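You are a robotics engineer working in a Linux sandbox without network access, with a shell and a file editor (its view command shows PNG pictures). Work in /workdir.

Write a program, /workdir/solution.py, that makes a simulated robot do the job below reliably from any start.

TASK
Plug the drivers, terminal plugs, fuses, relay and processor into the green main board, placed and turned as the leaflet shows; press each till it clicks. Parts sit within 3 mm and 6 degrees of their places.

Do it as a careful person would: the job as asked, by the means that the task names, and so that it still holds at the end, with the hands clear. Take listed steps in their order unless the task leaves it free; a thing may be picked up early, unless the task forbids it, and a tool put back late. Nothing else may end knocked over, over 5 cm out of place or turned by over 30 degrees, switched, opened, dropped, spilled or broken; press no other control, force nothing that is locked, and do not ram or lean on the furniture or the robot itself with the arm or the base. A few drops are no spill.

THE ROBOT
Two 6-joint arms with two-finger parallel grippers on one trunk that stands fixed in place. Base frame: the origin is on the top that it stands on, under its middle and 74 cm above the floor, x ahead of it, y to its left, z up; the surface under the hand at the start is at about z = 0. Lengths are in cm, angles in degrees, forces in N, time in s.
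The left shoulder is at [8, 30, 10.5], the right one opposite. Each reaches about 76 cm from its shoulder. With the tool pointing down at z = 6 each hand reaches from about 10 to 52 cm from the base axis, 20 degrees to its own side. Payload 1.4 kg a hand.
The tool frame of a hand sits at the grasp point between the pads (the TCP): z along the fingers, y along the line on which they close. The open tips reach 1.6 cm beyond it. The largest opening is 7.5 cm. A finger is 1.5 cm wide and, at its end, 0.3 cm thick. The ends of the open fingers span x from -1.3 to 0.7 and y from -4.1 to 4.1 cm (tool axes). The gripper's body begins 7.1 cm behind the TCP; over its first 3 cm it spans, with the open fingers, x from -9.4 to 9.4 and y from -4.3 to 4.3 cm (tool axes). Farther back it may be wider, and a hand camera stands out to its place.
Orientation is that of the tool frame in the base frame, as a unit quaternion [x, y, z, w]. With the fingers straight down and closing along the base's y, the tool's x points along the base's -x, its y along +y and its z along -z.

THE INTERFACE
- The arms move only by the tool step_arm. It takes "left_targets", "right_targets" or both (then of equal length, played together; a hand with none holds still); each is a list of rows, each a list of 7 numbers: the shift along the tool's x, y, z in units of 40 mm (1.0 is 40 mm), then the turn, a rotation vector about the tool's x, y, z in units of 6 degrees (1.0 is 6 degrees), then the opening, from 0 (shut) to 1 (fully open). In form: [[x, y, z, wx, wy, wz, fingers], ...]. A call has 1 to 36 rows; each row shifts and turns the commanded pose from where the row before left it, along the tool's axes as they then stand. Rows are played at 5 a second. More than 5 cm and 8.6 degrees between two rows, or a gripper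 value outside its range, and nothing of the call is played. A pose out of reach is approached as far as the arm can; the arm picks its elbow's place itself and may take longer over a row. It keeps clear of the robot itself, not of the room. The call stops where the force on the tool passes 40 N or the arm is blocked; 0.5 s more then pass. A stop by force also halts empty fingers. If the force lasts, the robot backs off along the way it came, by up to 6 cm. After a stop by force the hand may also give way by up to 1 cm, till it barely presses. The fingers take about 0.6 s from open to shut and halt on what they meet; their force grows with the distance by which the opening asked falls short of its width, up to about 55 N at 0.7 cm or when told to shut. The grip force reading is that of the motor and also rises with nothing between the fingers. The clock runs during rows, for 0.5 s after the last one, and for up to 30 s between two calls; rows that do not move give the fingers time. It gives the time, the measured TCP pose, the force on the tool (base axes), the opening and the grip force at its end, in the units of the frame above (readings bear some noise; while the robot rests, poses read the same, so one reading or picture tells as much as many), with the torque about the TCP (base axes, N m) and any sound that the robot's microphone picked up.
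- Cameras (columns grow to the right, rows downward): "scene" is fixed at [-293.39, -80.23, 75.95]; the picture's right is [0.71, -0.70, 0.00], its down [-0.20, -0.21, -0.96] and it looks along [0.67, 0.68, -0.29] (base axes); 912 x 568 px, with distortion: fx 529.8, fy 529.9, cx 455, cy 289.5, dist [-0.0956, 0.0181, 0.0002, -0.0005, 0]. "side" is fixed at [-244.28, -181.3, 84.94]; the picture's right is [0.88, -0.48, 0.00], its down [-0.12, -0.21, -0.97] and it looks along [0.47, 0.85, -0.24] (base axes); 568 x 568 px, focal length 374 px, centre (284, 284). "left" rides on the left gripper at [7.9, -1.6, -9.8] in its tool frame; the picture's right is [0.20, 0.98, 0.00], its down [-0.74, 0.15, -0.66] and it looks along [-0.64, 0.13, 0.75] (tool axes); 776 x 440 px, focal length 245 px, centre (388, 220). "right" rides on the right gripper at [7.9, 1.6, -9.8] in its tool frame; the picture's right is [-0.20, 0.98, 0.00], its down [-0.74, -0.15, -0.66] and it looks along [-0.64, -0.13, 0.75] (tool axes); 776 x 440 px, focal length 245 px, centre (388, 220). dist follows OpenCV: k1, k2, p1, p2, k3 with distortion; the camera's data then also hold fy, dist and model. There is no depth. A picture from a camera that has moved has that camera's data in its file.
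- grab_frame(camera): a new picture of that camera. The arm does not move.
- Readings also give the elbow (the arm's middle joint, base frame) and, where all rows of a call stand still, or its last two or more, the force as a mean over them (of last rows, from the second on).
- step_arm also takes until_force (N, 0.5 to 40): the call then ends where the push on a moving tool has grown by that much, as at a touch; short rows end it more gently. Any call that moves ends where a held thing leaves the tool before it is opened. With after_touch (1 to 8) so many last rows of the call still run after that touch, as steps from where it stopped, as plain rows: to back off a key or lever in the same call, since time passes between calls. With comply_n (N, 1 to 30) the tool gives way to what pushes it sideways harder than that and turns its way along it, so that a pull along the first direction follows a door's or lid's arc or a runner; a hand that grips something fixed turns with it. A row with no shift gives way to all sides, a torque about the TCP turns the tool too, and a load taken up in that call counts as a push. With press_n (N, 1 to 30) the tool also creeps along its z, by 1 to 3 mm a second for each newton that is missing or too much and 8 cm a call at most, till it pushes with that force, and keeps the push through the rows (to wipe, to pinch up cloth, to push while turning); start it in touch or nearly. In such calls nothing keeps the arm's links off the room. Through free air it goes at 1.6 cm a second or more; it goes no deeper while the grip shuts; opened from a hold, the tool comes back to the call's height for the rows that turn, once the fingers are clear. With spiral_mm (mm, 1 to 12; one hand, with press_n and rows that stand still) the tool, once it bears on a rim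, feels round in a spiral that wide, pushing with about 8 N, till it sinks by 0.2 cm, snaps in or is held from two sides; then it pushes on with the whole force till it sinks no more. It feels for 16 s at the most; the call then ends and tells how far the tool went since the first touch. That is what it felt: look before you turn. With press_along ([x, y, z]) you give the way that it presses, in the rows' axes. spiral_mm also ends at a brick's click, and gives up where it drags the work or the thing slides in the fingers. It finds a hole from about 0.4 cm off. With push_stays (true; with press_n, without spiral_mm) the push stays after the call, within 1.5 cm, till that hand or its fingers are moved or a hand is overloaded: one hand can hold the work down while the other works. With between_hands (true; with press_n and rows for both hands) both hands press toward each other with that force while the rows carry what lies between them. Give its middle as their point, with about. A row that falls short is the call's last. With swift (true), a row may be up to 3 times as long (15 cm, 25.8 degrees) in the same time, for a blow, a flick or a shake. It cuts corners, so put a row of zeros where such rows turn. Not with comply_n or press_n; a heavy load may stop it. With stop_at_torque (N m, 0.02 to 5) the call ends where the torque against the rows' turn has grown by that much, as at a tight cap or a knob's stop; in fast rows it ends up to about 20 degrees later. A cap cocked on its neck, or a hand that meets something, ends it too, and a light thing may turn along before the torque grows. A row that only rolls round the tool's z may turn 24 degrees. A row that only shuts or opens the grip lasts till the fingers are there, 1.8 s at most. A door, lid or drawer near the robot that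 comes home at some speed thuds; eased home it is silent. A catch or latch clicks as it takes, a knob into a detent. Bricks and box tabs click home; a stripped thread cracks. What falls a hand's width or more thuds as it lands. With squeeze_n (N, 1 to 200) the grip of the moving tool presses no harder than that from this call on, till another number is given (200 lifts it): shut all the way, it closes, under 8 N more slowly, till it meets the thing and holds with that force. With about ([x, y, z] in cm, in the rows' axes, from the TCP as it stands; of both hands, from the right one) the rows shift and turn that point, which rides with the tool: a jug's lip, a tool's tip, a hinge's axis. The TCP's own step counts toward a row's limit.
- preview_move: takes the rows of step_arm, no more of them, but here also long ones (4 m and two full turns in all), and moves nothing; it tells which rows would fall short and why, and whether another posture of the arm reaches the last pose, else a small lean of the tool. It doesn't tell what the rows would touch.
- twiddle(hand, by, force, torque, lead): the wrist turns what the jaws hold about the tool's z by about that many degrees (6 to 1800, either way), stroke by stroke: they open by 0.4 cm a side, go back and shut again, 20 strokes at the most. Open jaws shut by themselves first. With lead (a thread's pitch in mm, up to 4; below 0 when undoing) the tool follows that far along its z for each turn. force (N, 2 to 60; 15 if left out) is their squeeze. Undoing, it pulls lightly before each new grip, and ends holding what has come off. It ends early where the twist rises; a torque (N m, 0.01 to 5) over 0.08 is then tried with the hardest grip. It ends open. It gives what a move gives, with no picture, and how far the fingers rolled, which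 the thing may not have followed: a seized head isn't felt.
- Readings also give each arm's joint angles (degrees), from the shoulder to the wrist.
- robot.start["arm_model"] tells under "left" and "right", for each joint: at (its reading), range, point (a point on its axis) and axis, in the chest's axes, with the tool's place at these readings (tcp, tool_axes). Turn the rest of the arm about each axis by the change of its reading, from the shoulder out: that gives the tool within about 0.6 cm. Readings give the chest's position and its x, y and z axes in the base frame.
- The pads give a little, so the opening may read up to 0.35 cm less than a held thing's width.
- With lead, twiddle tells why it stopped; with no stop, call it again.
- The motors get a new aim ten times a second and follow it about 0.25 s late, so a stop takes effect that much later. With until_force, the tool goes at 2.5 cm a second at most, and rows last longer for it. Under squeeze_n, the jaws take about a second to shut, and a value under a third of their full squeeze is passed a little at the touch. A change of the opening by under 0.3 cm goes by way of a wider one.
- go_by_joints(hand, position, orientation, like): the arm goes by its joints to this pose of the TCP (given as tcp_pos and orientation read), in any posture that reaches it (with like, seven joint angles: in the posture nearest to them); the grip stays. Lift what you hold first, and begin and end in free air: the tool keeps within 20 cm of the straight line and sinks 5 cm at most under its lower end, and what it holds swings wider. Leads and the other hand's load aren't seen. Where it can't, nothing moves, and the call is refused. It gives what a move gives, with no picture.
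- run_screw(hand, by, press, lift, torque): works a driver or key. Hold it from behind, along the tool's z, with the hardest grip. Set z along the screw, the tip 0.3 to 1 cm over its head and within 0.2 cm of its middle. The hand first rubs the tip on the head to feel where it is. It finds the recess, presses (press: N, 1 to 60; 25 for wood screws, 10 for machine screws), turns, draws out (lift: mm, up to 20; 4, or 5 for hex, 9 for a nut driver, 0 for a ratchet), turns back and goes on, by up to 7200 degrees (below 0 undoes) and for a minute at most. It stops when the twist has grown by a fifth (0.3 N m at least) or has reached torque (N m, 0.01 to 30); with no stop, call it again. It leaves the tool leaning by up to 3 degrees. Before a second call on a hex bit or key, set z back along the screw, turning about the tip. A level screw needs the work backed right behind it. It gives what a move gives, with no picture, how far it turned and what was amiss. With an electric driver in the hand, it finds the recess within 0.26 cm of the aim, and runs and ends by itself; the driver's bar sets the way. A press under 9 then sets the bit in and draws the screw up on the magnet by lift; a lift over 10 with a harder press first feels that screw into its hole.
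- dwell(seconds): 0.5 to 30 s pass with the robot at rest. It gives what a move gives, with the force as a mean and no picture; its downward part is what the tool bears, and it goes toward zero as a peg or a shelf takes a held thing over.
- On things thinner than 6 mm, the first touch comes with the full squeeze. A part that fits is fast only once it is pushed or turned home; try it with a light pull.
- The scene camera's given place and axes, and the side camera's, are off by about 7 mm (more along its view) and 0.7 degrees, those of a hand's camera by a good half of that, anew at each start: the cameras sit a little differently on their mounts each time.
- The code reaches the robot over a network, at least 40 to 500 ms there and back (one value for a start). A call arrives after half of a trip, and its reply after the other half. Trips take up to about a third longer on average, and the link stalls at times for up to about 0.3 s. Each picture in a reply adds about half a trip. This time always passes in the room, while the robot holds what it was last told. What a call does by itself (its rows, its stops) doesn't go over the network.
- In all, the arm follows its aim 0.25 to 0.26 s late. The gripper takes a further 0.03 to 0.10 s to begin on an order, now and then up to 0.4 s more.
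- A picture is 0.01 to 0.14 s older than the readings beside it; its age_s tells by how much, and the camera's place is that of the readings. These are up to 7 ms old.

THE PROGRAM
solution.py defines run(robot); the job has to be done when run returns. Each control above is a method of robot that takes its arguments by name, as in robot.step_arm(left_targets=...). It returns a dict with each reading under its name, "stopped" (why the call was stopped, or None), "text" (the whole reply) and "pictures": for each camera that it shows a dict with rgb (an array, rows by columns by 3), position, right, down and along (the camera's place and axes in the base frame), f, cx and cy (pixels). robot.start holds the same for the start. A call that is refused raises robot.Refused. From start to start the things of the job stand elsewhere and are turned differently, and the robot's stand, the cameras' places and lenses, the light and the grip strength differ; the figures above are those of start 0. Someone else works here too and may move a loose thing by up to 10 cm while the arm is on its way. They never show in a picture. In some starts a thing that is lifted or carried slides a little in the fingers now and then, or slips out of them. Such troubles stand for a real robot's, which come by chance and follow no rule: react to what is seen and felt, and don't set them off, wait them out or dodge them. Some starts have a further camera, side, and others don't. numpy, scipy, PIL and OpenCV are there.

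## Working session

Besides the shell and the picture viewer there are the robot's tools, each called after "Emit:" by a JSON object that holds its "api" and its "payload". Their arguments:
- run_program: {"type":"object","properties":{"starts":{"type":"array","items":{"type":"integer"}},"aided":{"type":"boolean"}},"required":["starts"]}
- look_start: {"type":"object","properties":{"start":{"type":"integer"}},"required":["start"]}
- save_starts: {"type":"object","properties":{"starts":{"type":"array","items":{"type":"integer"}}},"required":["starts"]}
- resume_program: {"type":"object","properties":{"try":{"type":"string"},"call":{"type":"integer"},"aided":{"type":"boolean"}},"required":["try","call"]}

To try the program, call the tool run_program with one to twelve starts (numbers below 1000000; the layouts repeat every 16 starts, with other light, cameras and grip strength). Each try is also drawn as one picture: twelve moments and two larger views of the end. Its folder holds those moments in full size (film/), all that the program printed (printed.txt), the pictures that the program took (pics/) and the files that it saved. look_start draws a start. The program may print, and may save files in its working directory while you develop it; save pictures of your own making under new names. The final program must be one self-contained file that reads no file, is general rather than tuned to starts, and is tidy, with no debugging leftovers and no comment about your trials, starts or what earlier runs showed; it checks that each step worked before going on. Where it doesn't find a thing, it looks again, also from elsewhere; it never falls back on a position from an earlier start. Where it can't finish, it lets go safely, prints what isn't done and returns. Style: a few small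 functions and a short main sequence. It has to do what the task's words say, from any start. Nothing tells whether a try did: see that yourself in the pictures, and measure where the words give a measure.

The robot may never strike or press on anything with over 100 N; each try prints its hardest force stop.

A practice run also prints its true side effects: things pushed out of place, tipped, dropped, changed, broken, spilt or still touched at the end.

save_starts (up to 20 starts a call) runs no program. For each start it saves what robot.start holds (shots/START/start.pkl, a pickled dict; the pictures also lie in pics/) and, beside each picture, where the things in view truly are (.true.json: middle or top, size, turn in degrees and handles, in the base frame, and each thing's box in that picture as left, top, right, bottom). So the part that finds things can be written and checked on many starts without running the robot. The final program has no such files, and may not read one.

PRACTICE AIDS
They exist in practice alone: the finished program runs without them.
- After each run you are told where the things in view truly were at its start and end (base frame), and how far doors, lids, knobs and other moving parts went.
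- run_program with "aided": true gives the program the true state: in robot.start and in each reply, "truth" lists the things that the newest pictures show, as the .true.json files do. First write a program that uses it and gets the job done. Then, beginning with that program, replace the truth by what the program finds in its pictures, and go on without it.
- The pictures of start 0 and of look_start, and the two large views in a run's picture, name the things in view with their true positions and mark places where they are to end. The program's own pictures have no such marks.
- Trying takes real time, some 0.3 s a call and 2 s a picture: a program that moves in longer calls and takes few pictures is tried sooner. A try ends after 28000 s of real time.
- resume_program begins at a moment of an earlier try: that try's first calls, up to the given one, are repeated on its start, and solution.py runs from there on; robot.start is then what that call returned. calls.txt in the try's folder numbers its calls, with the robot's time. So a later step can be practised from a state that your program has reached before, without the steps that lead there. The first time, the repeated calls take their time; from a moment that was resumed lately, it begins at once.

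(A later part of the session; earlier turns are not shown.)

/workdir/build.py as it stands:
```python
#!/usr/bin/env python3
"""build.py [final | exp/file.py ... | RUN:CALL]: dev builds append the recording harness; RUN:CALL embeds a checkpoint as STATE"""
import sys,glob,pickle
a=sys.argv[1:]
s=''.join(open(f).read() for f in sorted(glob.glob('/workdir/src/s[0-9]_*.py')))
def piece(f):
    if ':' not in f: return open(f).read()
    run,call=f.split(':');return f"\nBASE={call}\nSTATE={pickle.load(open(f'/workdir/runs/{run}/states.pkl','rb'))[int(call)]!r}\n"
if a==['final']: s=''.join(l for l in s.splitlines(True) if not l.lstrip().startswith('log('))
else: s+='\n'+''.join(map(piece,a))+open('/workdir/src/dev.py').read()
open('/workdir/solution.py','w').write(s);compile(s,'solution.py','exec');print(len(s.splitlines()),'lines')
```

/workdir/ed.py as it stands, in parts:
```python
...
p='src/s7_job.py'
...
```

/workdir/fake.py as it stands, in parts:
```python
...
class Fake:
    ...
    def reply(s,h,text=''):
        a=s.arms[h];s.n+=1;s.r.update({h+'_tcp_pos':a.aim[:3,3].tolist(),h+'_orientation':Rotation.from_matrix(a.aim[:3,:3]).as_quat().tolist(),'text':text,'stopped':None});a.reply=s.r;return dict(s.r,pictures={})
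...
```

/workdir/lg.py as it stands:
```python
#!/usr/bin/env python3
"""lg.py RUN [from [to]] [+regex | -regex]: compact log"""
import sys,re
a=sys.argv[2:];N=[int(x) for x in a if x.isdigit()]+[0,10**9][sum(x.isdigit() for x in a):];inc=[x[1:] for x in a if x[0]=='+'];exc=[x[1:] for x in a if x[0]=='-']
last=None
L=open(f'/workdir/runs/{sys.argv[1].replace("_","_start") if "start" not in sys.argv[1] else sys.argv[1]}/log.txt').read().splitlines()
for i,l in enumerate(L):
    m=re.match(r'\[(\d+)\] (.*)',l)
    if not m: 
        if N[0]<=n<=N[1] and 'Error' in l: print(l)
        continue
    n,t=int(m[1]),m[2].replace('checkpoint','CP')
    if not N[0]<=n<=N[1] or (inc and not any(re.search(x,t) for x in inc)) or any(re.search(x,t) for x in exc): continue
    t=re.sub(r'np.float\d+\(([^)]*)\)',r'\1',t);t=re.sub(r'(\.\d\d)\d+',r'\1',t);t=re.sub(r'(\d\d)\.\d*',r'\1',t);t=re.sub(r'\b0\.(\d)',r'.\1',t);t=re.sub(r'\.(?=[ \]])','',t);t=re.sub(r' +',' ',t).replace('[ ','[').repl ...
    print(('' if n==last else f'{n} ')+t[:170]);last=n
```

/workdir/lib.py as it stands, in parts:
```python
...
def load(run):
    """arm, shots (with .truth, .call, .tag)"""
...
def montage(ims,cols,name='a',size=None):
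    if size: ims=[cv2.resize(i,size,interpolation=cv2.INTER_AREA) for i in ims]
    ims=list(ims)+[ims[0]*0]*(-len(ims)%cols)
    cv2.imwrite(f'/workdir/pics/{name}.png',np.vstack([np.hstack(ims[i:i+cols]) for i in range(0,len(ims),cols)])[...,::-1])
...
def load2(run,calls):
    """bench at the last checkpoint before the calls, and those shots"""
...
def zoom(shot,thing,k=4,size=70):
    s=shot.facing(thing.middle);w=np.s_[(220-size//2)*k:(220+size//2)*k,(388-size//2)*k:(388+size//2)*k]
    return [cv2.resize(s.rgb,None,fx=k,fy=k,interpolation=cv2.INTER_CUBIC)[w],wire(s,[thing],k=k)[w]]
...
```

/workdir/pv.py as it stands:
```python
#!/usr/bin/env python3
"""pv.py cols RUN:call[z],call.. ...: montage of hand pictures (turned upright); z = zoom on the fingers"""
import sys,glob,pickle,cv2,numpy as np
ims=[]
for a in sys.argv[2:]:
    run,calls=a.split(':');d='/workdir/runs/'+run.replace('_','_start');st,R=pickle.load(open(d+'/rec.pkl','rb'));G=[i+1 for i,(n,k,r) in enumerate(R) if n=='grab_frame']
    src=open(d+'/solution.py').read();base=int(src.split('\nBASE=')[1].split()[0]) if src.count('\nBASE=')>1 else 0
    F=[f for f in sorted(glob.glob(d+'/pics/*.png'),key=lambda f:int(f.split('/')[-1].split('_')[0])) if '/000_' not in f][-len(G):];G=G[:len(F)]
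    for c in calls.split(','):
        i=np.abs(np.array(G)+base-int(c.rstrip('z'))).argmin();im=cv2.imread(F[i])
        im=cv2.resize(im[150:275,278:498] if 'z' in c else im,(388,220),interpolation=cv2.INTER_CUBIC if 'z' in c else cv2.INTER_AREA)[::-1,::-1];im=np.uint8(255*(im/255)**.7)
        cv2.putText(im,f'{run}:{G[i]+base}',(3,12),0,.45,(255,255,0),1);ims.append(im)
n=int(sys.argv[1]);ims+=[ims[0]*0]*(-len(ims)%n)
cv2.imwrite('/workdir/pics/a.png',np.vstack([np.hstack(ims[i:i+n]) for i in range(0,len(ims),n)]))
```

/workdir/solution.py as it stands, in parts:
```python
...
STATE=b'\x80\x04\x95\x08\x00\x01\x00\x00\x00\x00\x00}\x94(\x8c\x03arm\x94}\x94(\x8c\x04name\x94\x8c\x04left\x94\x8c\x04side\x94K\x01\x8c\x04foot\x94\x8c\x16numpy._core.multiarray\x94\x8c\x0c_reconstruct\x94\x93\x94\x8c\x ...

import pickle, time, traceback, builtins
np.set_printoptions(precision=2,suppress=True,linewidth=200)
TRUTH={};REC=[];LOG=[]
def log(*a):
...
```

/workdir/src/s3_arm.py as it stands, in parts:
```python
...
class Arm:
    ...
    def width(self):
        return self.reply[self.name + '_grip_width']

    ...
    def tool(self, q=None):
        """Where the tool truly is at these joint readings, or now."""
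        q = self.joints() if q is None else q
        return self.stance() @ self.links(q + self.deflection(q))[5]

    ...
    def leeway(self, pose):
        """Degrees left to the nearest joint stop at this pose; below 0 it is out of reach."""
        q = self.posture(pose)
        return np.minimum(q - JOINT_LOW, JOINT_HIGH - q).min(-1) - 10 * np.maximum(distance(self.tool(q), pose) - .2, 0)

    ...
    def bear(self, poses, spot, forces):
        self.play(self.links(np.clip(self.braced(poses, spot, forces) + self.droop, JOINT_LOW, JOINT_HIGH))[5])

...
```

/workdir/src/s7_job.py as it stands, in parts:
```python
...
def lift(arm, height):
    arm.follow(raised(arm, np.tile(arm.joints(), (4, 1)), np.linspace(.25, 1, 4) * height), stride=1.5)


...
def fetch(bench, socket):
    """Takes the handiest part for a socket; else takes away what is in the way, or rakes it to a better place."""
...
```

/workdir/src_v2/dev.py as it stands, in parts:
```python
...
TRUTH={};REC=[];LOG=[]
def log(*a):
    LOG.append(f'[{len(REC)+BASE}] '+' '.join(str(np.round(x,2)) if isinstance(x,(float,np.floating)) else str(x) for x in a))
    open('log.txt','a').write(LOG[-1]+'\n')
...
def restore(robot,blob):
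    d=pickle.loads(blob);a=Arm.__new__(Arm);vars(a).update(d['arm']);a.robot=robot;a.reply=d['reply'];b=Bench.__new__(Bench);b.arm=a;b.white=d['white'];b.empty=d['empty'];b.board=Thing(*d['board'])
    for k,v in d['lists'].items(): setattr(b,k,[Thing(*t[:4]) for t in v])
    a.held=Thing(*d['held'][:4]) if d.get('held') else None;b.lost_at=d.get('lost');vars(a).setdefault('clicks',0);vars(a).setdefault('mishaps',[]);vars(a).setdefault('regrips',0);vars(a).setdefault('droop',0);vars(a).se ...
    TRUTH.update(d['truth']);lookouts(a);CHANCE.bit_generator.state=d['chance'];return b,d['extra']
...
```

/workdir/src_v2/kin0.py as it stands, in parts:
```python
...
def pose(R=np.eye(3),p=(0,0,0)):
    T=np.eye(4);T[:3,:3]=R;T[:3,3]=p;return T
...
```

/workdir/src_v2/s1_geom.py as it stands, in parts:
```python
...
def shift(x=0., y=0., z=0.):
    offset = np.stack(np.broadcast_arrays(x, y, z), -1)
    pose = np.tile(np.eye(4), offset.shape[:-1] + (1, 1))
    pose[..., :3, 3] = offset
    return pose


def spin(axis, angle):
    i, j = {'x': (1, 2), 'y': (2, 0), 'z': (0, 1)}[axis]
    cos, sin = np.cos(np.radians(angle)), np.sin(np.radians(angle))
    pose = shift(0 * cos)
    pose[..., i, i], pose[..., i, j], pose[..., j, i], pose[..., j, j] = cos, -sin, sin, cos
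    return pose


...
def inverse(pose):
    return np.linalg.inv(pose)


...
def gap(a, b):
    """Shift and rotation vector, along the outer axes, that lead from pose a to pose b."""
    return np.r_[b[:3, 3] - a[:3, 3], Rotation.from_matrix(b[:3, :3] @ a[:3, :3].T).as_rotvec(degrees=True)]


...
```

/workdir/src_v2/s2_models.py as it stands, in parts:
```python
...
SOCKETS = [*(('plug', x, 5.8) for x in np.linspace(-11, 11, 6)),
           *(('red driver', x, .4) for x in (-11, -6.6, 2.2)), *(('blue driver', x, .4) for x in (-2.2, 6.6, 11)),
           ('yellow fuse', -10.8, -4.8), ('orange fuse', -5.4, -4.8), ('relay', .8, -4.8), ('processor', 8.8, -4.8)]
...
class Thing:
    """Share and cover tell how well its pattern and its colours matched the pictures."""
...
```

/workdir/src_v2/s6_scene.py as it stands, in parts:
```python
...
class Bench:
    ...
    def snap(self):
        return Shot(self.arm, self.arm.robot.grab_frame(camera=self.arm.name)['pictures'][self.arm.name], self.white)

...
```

View /workdir/pics/a.png

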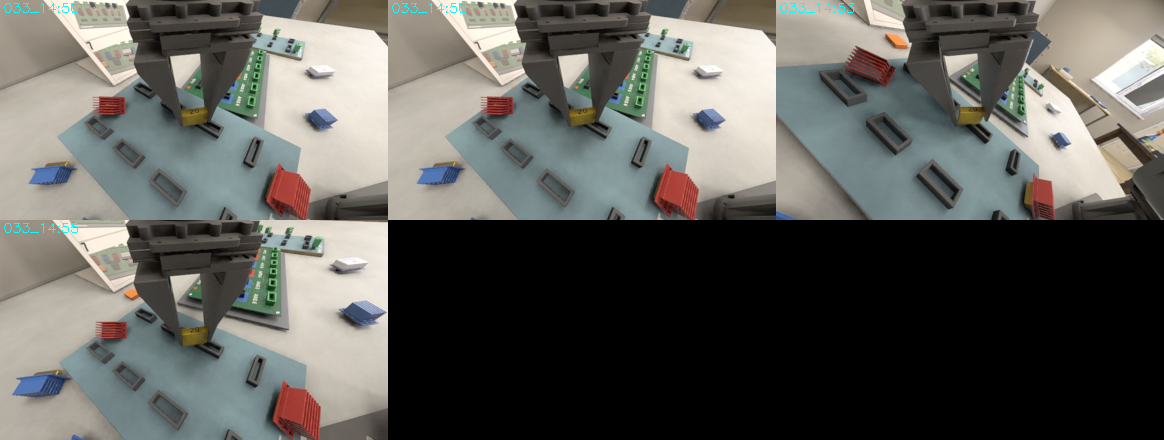

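```bash
cd /workdir && export OMP_NUM_THREADS=1 && cat > exp/wedge.py <<'E'

LIMIT=300
_sq=square_choices
def square_choices(slacks=(.6,1.1)):
    c=_sq(slacks);return c[np.isin(c[:,0],(0,2))] if len(slacks)==2 else c
_pick=pick
def pick(bench,part,pose,opening): return _pick(bench,part,pose@shift(z=.8),opening)
def draw_out(bench,on_tray):
    arm=bench.arm;g=arm.tool();part=g@arm.held.pose;hinge=shift(*part[:3,3])
    def note(s):
        bench.snap();T=TRUTH['now']
        log('prised',s,gap(g,arm.tool()),arm.reply['right_ft_force'],arm.reply['right_ft_torque'],arm.width(),[(t['centre'],t['yaw'],t['tilt']) for t in T if np.linalg.norm(np.array(t['centre'])[:2]-[18,-12])<6])
    last=0
    for a in (-25,-50,-75,-100,-30,25,50,70,0):
        P=hinge@spin('z',np.linspace(last,a,abs(a-last)//6+2))@inverse(hinge)@g;last=a
        if arm.leeway(P).min()<0: log('range');continue
        with suppress(Setback): arm.bear(P,part[:3,3],np.full(len(P),12))
        note(a)
    lift(arm,4);note('up')
def run(robot):
    bench,X=restore(robot,STATE);s=[s for s in SOCKETS if s[0]=='yellow fuse'][0]
    for i in range(1):
        try: fetch(bench,s);break
        except Setback as e: log('SETBACK',e)
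E
./build.py exp/wedge.py 017_start14:37
```

```text
1778 lines
```

Emit:
{"api": "resume_program", "payload": {"try": "017_start14", "call": 37, "aided": true}}

```text
start 14: the program ran to its end; ended at 154 s after 31 calls; force stops 0; side effects: none; picture: runs/034_start14/film.png
truly, at the start (base frame, cm): green main board middle [36.8, -27.5, 1.4], turned 145.0 degrees; motor driver middle [19.3, -36.7, 1.2], turned 87.0 degrees; terminal plug middle [70.9, -44.6, 1.3], turned -13.0 degrees; terminal plug middle [68.5, -50.0, 1.3], turned -10.0 degrees; terminal plug middle [59.8, -56.4, 1.3], turned -71.0 degrees; terminal plug middle [62.6, -33.2, 1.3], turned -44.0 degrees; plug-in fuse middle [35.5, -3.1, 0.4], turned 39.0 degrees; power relay middle [59.8, -36.6, 2.6], turned 37.0 degrees; processor module middle [32.1, -49.6, 1.0], turned -95.0 degrees; drive unit parts board middle [53.5, -47.6, 1.0], turned -45.0 degrees; drive unit parts board middle [17.5, -11.5, 1.0], turned -45.0 degrees; drive unit leaflet middle [58.8, -7.0, 13.3], turned -45.0 degrees
truly, at the end (base frame, cm): green main board middle [36.9, -27.5, 1.4], turned 145.0 degrees; motor driver middle [0.9, -12.8, 1.2], turned 66.0 degrees; motor driver middle [7.6, -3.2, 1.1], turned 167.0 degrees; terminal plug middle [70.9, -44.6, 1.3], turned -13.0 degrees; terminal plug middle [68.5, -50.0, 1.3], turned -10.0 degrees; plug-in fuse middle [17.0, -16.1, 2.7], turned -57.0 degrees; plug-in fuse middle [35.5, -3.1, 0.4], turned 39.0 degrees; power relay middle [59.8, -36.6, 2.6], turned 37.0 degrees; processor module middle [32.1, -49.6, 1.0], turned -95.0 degrees; drive unit parts board middle [14.0, -14.5, 1.0], turned -12.0 degrees; drive unit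 leaflet middle [58.8, -7.0, 13.3], turned -45.0 degrees; brown mailer left lid wing middle [24.7, -19.4, -33.8], turned to 0.0 degrees (shut 90.0, open 0.0)
truly, parts that move: brown mailer left lid wing turns from 90 (shut) to 0 (open) degrees: 0 at the start, 0 to 0 on the way, 0 at the end; brown mailer left inner wall turns from 90 (shut) to 0 (open) degrees: 0 at the start, 0 to 0 on the way, 0 at the end
real 104 s, cpu 7 s
```

```bash
cd /workdir; ./lg.py 034_14 43 999 -upset -CP | grep -v "stock [^y]" | cut -c1-200; ./pv.py 3 034_14:$(grep "prised" runs/034_start14/log.txt | sed 's/\[\([0-9]*\)\].*/\1/' | tail -9| paste -sd,)
```

```text
43 stock yellow fuse .19 [19 -13 1.4] True yellow fuse at [19 -13 2.88] r 21 up [-.01 -.01 1] yaw -89 sh .75 cv .79 | d [-.15 -.1 .18] tilt 1/0 dyaw 1
grip 1.35 .2 [2 0 0 0 .6 0 1.1] tilt .88 [57 -3 127 56 89 -37]
45 last look [-.01 -.08 -.08 .02 .48 -.01] yellow fuse at [19 -14 2.8] r 21 up [-.01 -.02 1] yaw -89 sh .84 cv .56 | d [-.15 -.18 .1] tilt 1/0 dyaw 1
47 at grip [-.08 -.04 -.02 -.11 .01 .09]
48 trays .92 2016 2176
50 prised -25 [.22 .1 -.16 -.04 -.39 -18] [-.2, -.4, 8.0] [-.04, -.03, .9] .97 [([19, -14, 2.6], -101, 3), ([17, -11, 1.0], -51, 0)]
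52 prised -50 [.44 .55 -.25 1.46 -.33 -44] [.6, 3.3, 7.4] [-.08, -.04, .87] 1.5 [([19, -14, 2.6], -101, 2), ([17, -11, 1.0], -51, 0)]
54 prised -75 [.85 .98 -.26 2.7 -.56 -75] [.0, -1.2, 8.1] [-.12, .47, .08] .46 [([19, -14, 2.6], -93, 3), ([17, -11, 1.0], -50, 0)]
56 prised -100 [.5 .92 -.23 2.8 .93 -95] [1.8, 1.8, 7.9] [.12, .46, .65] .13 [([18, -14, 2.6], -93, 3), ([17, -11, 1.0], -53, 0)]
58 prised -30 [-1.16 .16 -.11 -.63 2.81 -38] [2.1, 2.7, 10] [-.27, .16, -1.27] .13 [([17, -15, 2.7], -56, 5), ([14, -14, 1.0], -15, 0)]
59 SAYS stopped in row 7 (right hand): the held thing left the tool; the commanded pose is now the measured one
60 prised 25 [-1.63 -.25 -.02 -.44 4.42 -9.86] [.4, -.9, 1.2] [-.03, .06, .03] .0 [([17, -16, 2.7], -57, 4), ([14, -14, 1.0], -12, 0)]
62 prised 50 [-1 -.75 -.72 -.18 3.58 48] [.4, -2.5, 6.4] [-.1, .23, -.03] .0 [([17, -16, 2.7], -57, 4), ([14, -14, 1.0], -12, 0)]
64 prised 70 [-.73 -.33 -.71 .89 2.84 68] [1.1, 4.1, 7.2] [-.25, -.07, -.17] .0 [([17, -16, 2.7], -57, 5), ([14, -14, 1.0], -12, 0)]
66 prised 0 [-1.1 -.91 -.73 -1.78 3.22 .91] [-1.6, -1.3, 6.1] [-.15, .26, .23] .0 [([17, -16, 2.7], -57, 3), ([14, -14, 1.0], -12, 0)]
68 prised up [-1.12 -.96 3.03 -1.69 3.14 .91] [-.3, .2, -3.0] [.03, -.02, .0] .0 [([17, -16, 2.7], -57, 2), ([14, -14, 1.0], -12, 0)]
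```

```bash
cd /workdir && export OMP_NUM_THREADS=1 && python3 - <<'E'
from lib import *
b,S=load2('027_14',[453,471,473,475,478,480]);p=[p for p in b.loose if 'yellow' in p.kind];p=p[0] if p else Thing('yellow fuse',shift(19.3,-12.5,1.5))
ims=[zoom(s,p,4,120)[0] for s in S]
montage(ims,3)
print([(t['centre'],t['yaw'],t['tilt'],t.get('size')) for t in S[2].truth if np.linalg.norm(np.array(t['centre'])[:2]-[18,-12])<6])
E
./lg.py 027_14 480 700 '+stock yellow|prised|trays |pop' | cut -c1-150 | head -30
```

```text
[([19.5, -12.5, 2.7], -92.0, 20, [2.9, 0.9, 2.9]), ([17.9, -10.1, 1.0], -47.0, 0, [15.0, 25.0, 1.9])]
493 SAYS heard: pop, pop
537 stock yellow fuse .19 [11 6.5 1.4] True yellow fuse at [12 5.52 2.94] r 36 up [.06 -.04 1] yaw -1 sh .88 cv .84 | d [-.02 -.02 -.17] tilt 4/5 dyaw
stock yellow fuse .16 [12 7 1.4] True yellow fuse at [12 5.52 3.13] r 36 up [.07 0 1] yaw -1 sh .78 cv .79 | d [.17 -.02 .02] tilt 4/5 dyaw -0
542 trays .96 2938 2917
544 trays -.15 2636 2655
546 prised [1.1 -.55 .12 -.87 29 -.6] [-3.6, -5.4, -3.6] 2.81
548 trays .19 2074 2410
555 stock yellow fuse .14 [12 5.5 1.4] True yellow fuse at [12 4.72 3.02] r 35 up [-.41 0 .91] yaw 0 sh .81 cv .78 | d [.1 .08 .02] tilt 24/24 dyaw 0
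560 trays .63 2556 2398
562 trays .23 2157 2413
564 prised [.65 -.31 .79 -1.09 18 0] [-7.3, -5.1, 2.1] 2.82
566 trays -.03 1814 2216
573 stock yellow fuse .16 [12 4.5 1.4] True yellow fuse at [12 4 2.93] r 35 up [.62 0 .78] yaw -177 sh .82 cv .73 | d [.12 .06 .02] tilt 38/37 dyaw 1
578 trays .48 2528 2477
634 stock yellow fuse .22 [48 -22 1.4] True yellow fuse at [47 -22 .92] r 42 up [-.22 .98 -.01] yaw 104 sh .91 cv 1.21 | d [.78 -.78 .12] tilt 91/94 d
651 stock yellow fuse .23 [43 -10 1.4] True yellow fuse at [43 -10 .58] r 42 up [-.01 -1 .01] yaw 30 sh .88 cv 1.21 | d [.79 -.98 .18] tilt 90/90 dyaw
668 stock yellow fuse .22 [41 -9 1.4] True yellow fuse at [42 -9.22 .48] r 42 up [-.01 1 .01] yaw -135 sh .89 cv 1.05 | d [.81 -.82 .08] tilt 89/90 dy
```

View /workdir/pics/a.png

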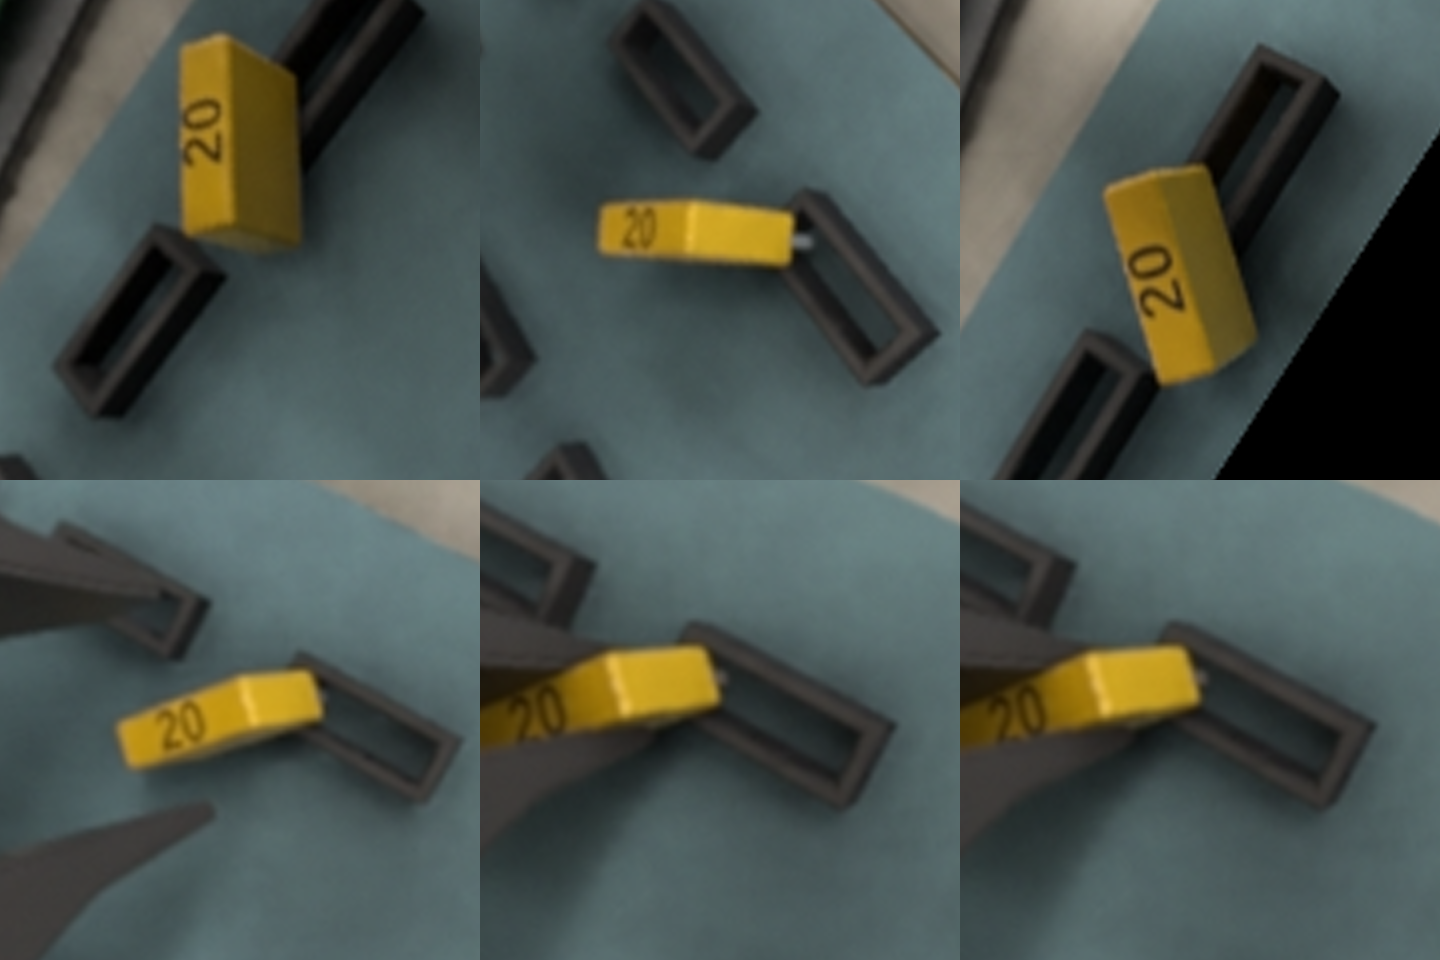

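```bash
cd /workdir && export OMP_NUM_THREADS=1 && python3 - <<'E'
from lib import *
for run,base,lo,hi in(('033_start14',37,44,60),('027_start14',0,456,482),('027_start14',0,538,600)):
    st,R=pickle.load(open(f'runs/{run}/rec.pkl','rb'));print(run)
    for i,(n,k,r) in enumerate(R):
        if lo<=i+1+base<=hi and n=='grab_frame': print(i+1+base,[(t['centre'],t['yaw'],t['tilt']) for t in r['truth'] if ('fuse' in t['name'] and t['centre'][2]>.6) or ('parts board' in t['name'] and t['centre'][1]>-40)])
E
```

```text
033_start14
45 [([19.2, -14.2, 2.7], -90.0, 0), ([17.5, -11.5, 1.0], -45.0, 0)]
50 [([19.5, -14.2, 6.9], -90.0, 4), ([18.0, -11.5, 5.0], -45.0, 6)]
53 [([19.5, -12.4, 2.7], -89.0, 17), ([17.8, -10.0, 1.0], -44.0, 0)]
55 [([19.5, -12.8, 2.8], -90.0, 5), ([17.8, -10.0, 1.0], -44.0, 0)]
027_start14
457 [([19.2, -14.2, 2.7], -90.0, 0), ([17.5, -11.5, 1.0], -45.0, 0)]
462 [([19.1, -14.3, 6.0], -90.0, 1), ([17.4, -11.6, 4.6], -44.0, 6)]
466 [([21.6, -14.4, 8.3], -88.0, 29), ([19.2, -11.6, 8.1], -43.0, 30)]
471 [([19.5, -12.5, 2.7], -92.0, 20), ([17.9, -10.1, 1.0], -47.0, 0)]
473 [([19.5, -12.5, 2.7], -92.0, 20), ([17.9, -10.1, 1.0], -47.0, 0)]
475 [([19.5, -12.5, 2.7], -92.0, 20), ([17.9, -10.1, 1.0], -47.0, 0)]
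480 [([19.7, -12.1, 6.9], -92.0, 19), ([18.1, -9.8, 4.8], -47.0, 7)]
027_start14
539 [([12.4, 5.3, 3.0], 179.0, 5), ([15.4, 6.9, 1.0], -136.0, 0)]
544 [([12.1, 4.8, 6.7], 179.0, 5), ([14.9, 6.2, 4.1], -136.0, 10)]
548 [([12.8, 4.6, 6.8], 178.0, 25), ([14.9, 6.1, 4.3], -135.0, 11)]
553 [([12.3, 4.4, 2.9], 179.0, 24), ([14.7, 6.0, 1.0], -136.0, 0)]
555 [([12.3, 4.4, 2.9], 179.0, 24), ([14.7, 6.0, 1.0], -136.0, 0)]
557 [([12.3, 4.4, 2.9], 179.0, 24), ([14.7, 6.0, 1.0], -136.0, 0)]
562 [([12.2, 4.1, 6.7], 179.0, 24), ([14.4, 5.6, 4.2], -135.0, 10)]
566 [([12.8, 4.0, 7.5], 178.0, 41), ([14.6, 5.6, 4.9], -133.0, 13)]
571 [([12.3, 3.7, 2.8], -178.0, 37), ([14.4, 5.4, 1.0], -133.0, 0)]
573 [([12.3, 3.7, 2.8], -178.0, 37), ([14.4, 5.4, 1.0], -133.0, 0)]
575 [([12.3, 3.7, 2.8], -178.0, 37), ([14.4, 5.4, 1.0], -133.0, 0)]
580 [([12.7, 3.3, 6.5], -178.0, 37), ([14.3, 5.0, 3.8], -128.0, 15)]
583 [([47.7, -29.5, 6.5], 146.0, 7), ([50.6, -30.0, 3.6], -170.0, 14)]
586 [([31.2, -25.1, 8.0], 140.0, 22), ([34.5, -25.6, 5.4], -172.0, 1)]
589 [([16.0, -45.0, 15.1], 138.0, 38), ([34.5, -25.6, 5.4], -172.0, 1)]
591 [([22.9, -51.2, 15.1], 171.0, 58), ([34.5, -25.6, 5.4], -172.0, 1)]
593 [([-21.1, -62.4, 16.3], 40.0, 49)]
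595 [([-11.8, -45.5, 11.0], 37.0, 46)]
597 [([49.4, -20.9, 21.5], -27.0, 61), ([34.5, -25.6, 5.4], -172.0, 1)]
600 [([80.6, -26.3, 11.9], 169.0, 68)]
```

```bash
cd /workdir && wc -l src/*
```

```text
    70 src/dev.py
    56 src/kin0.py
   105 src/s1_geom.py
   136 src/s2_models.py
   217 src/s3_arm.py
   357 src/s4_vision.py
   290 src/s5_plan.py
   196 src/s6_scene.py
   379 src/s7_job.py
    95 src/vis0.py
  1901 total
```

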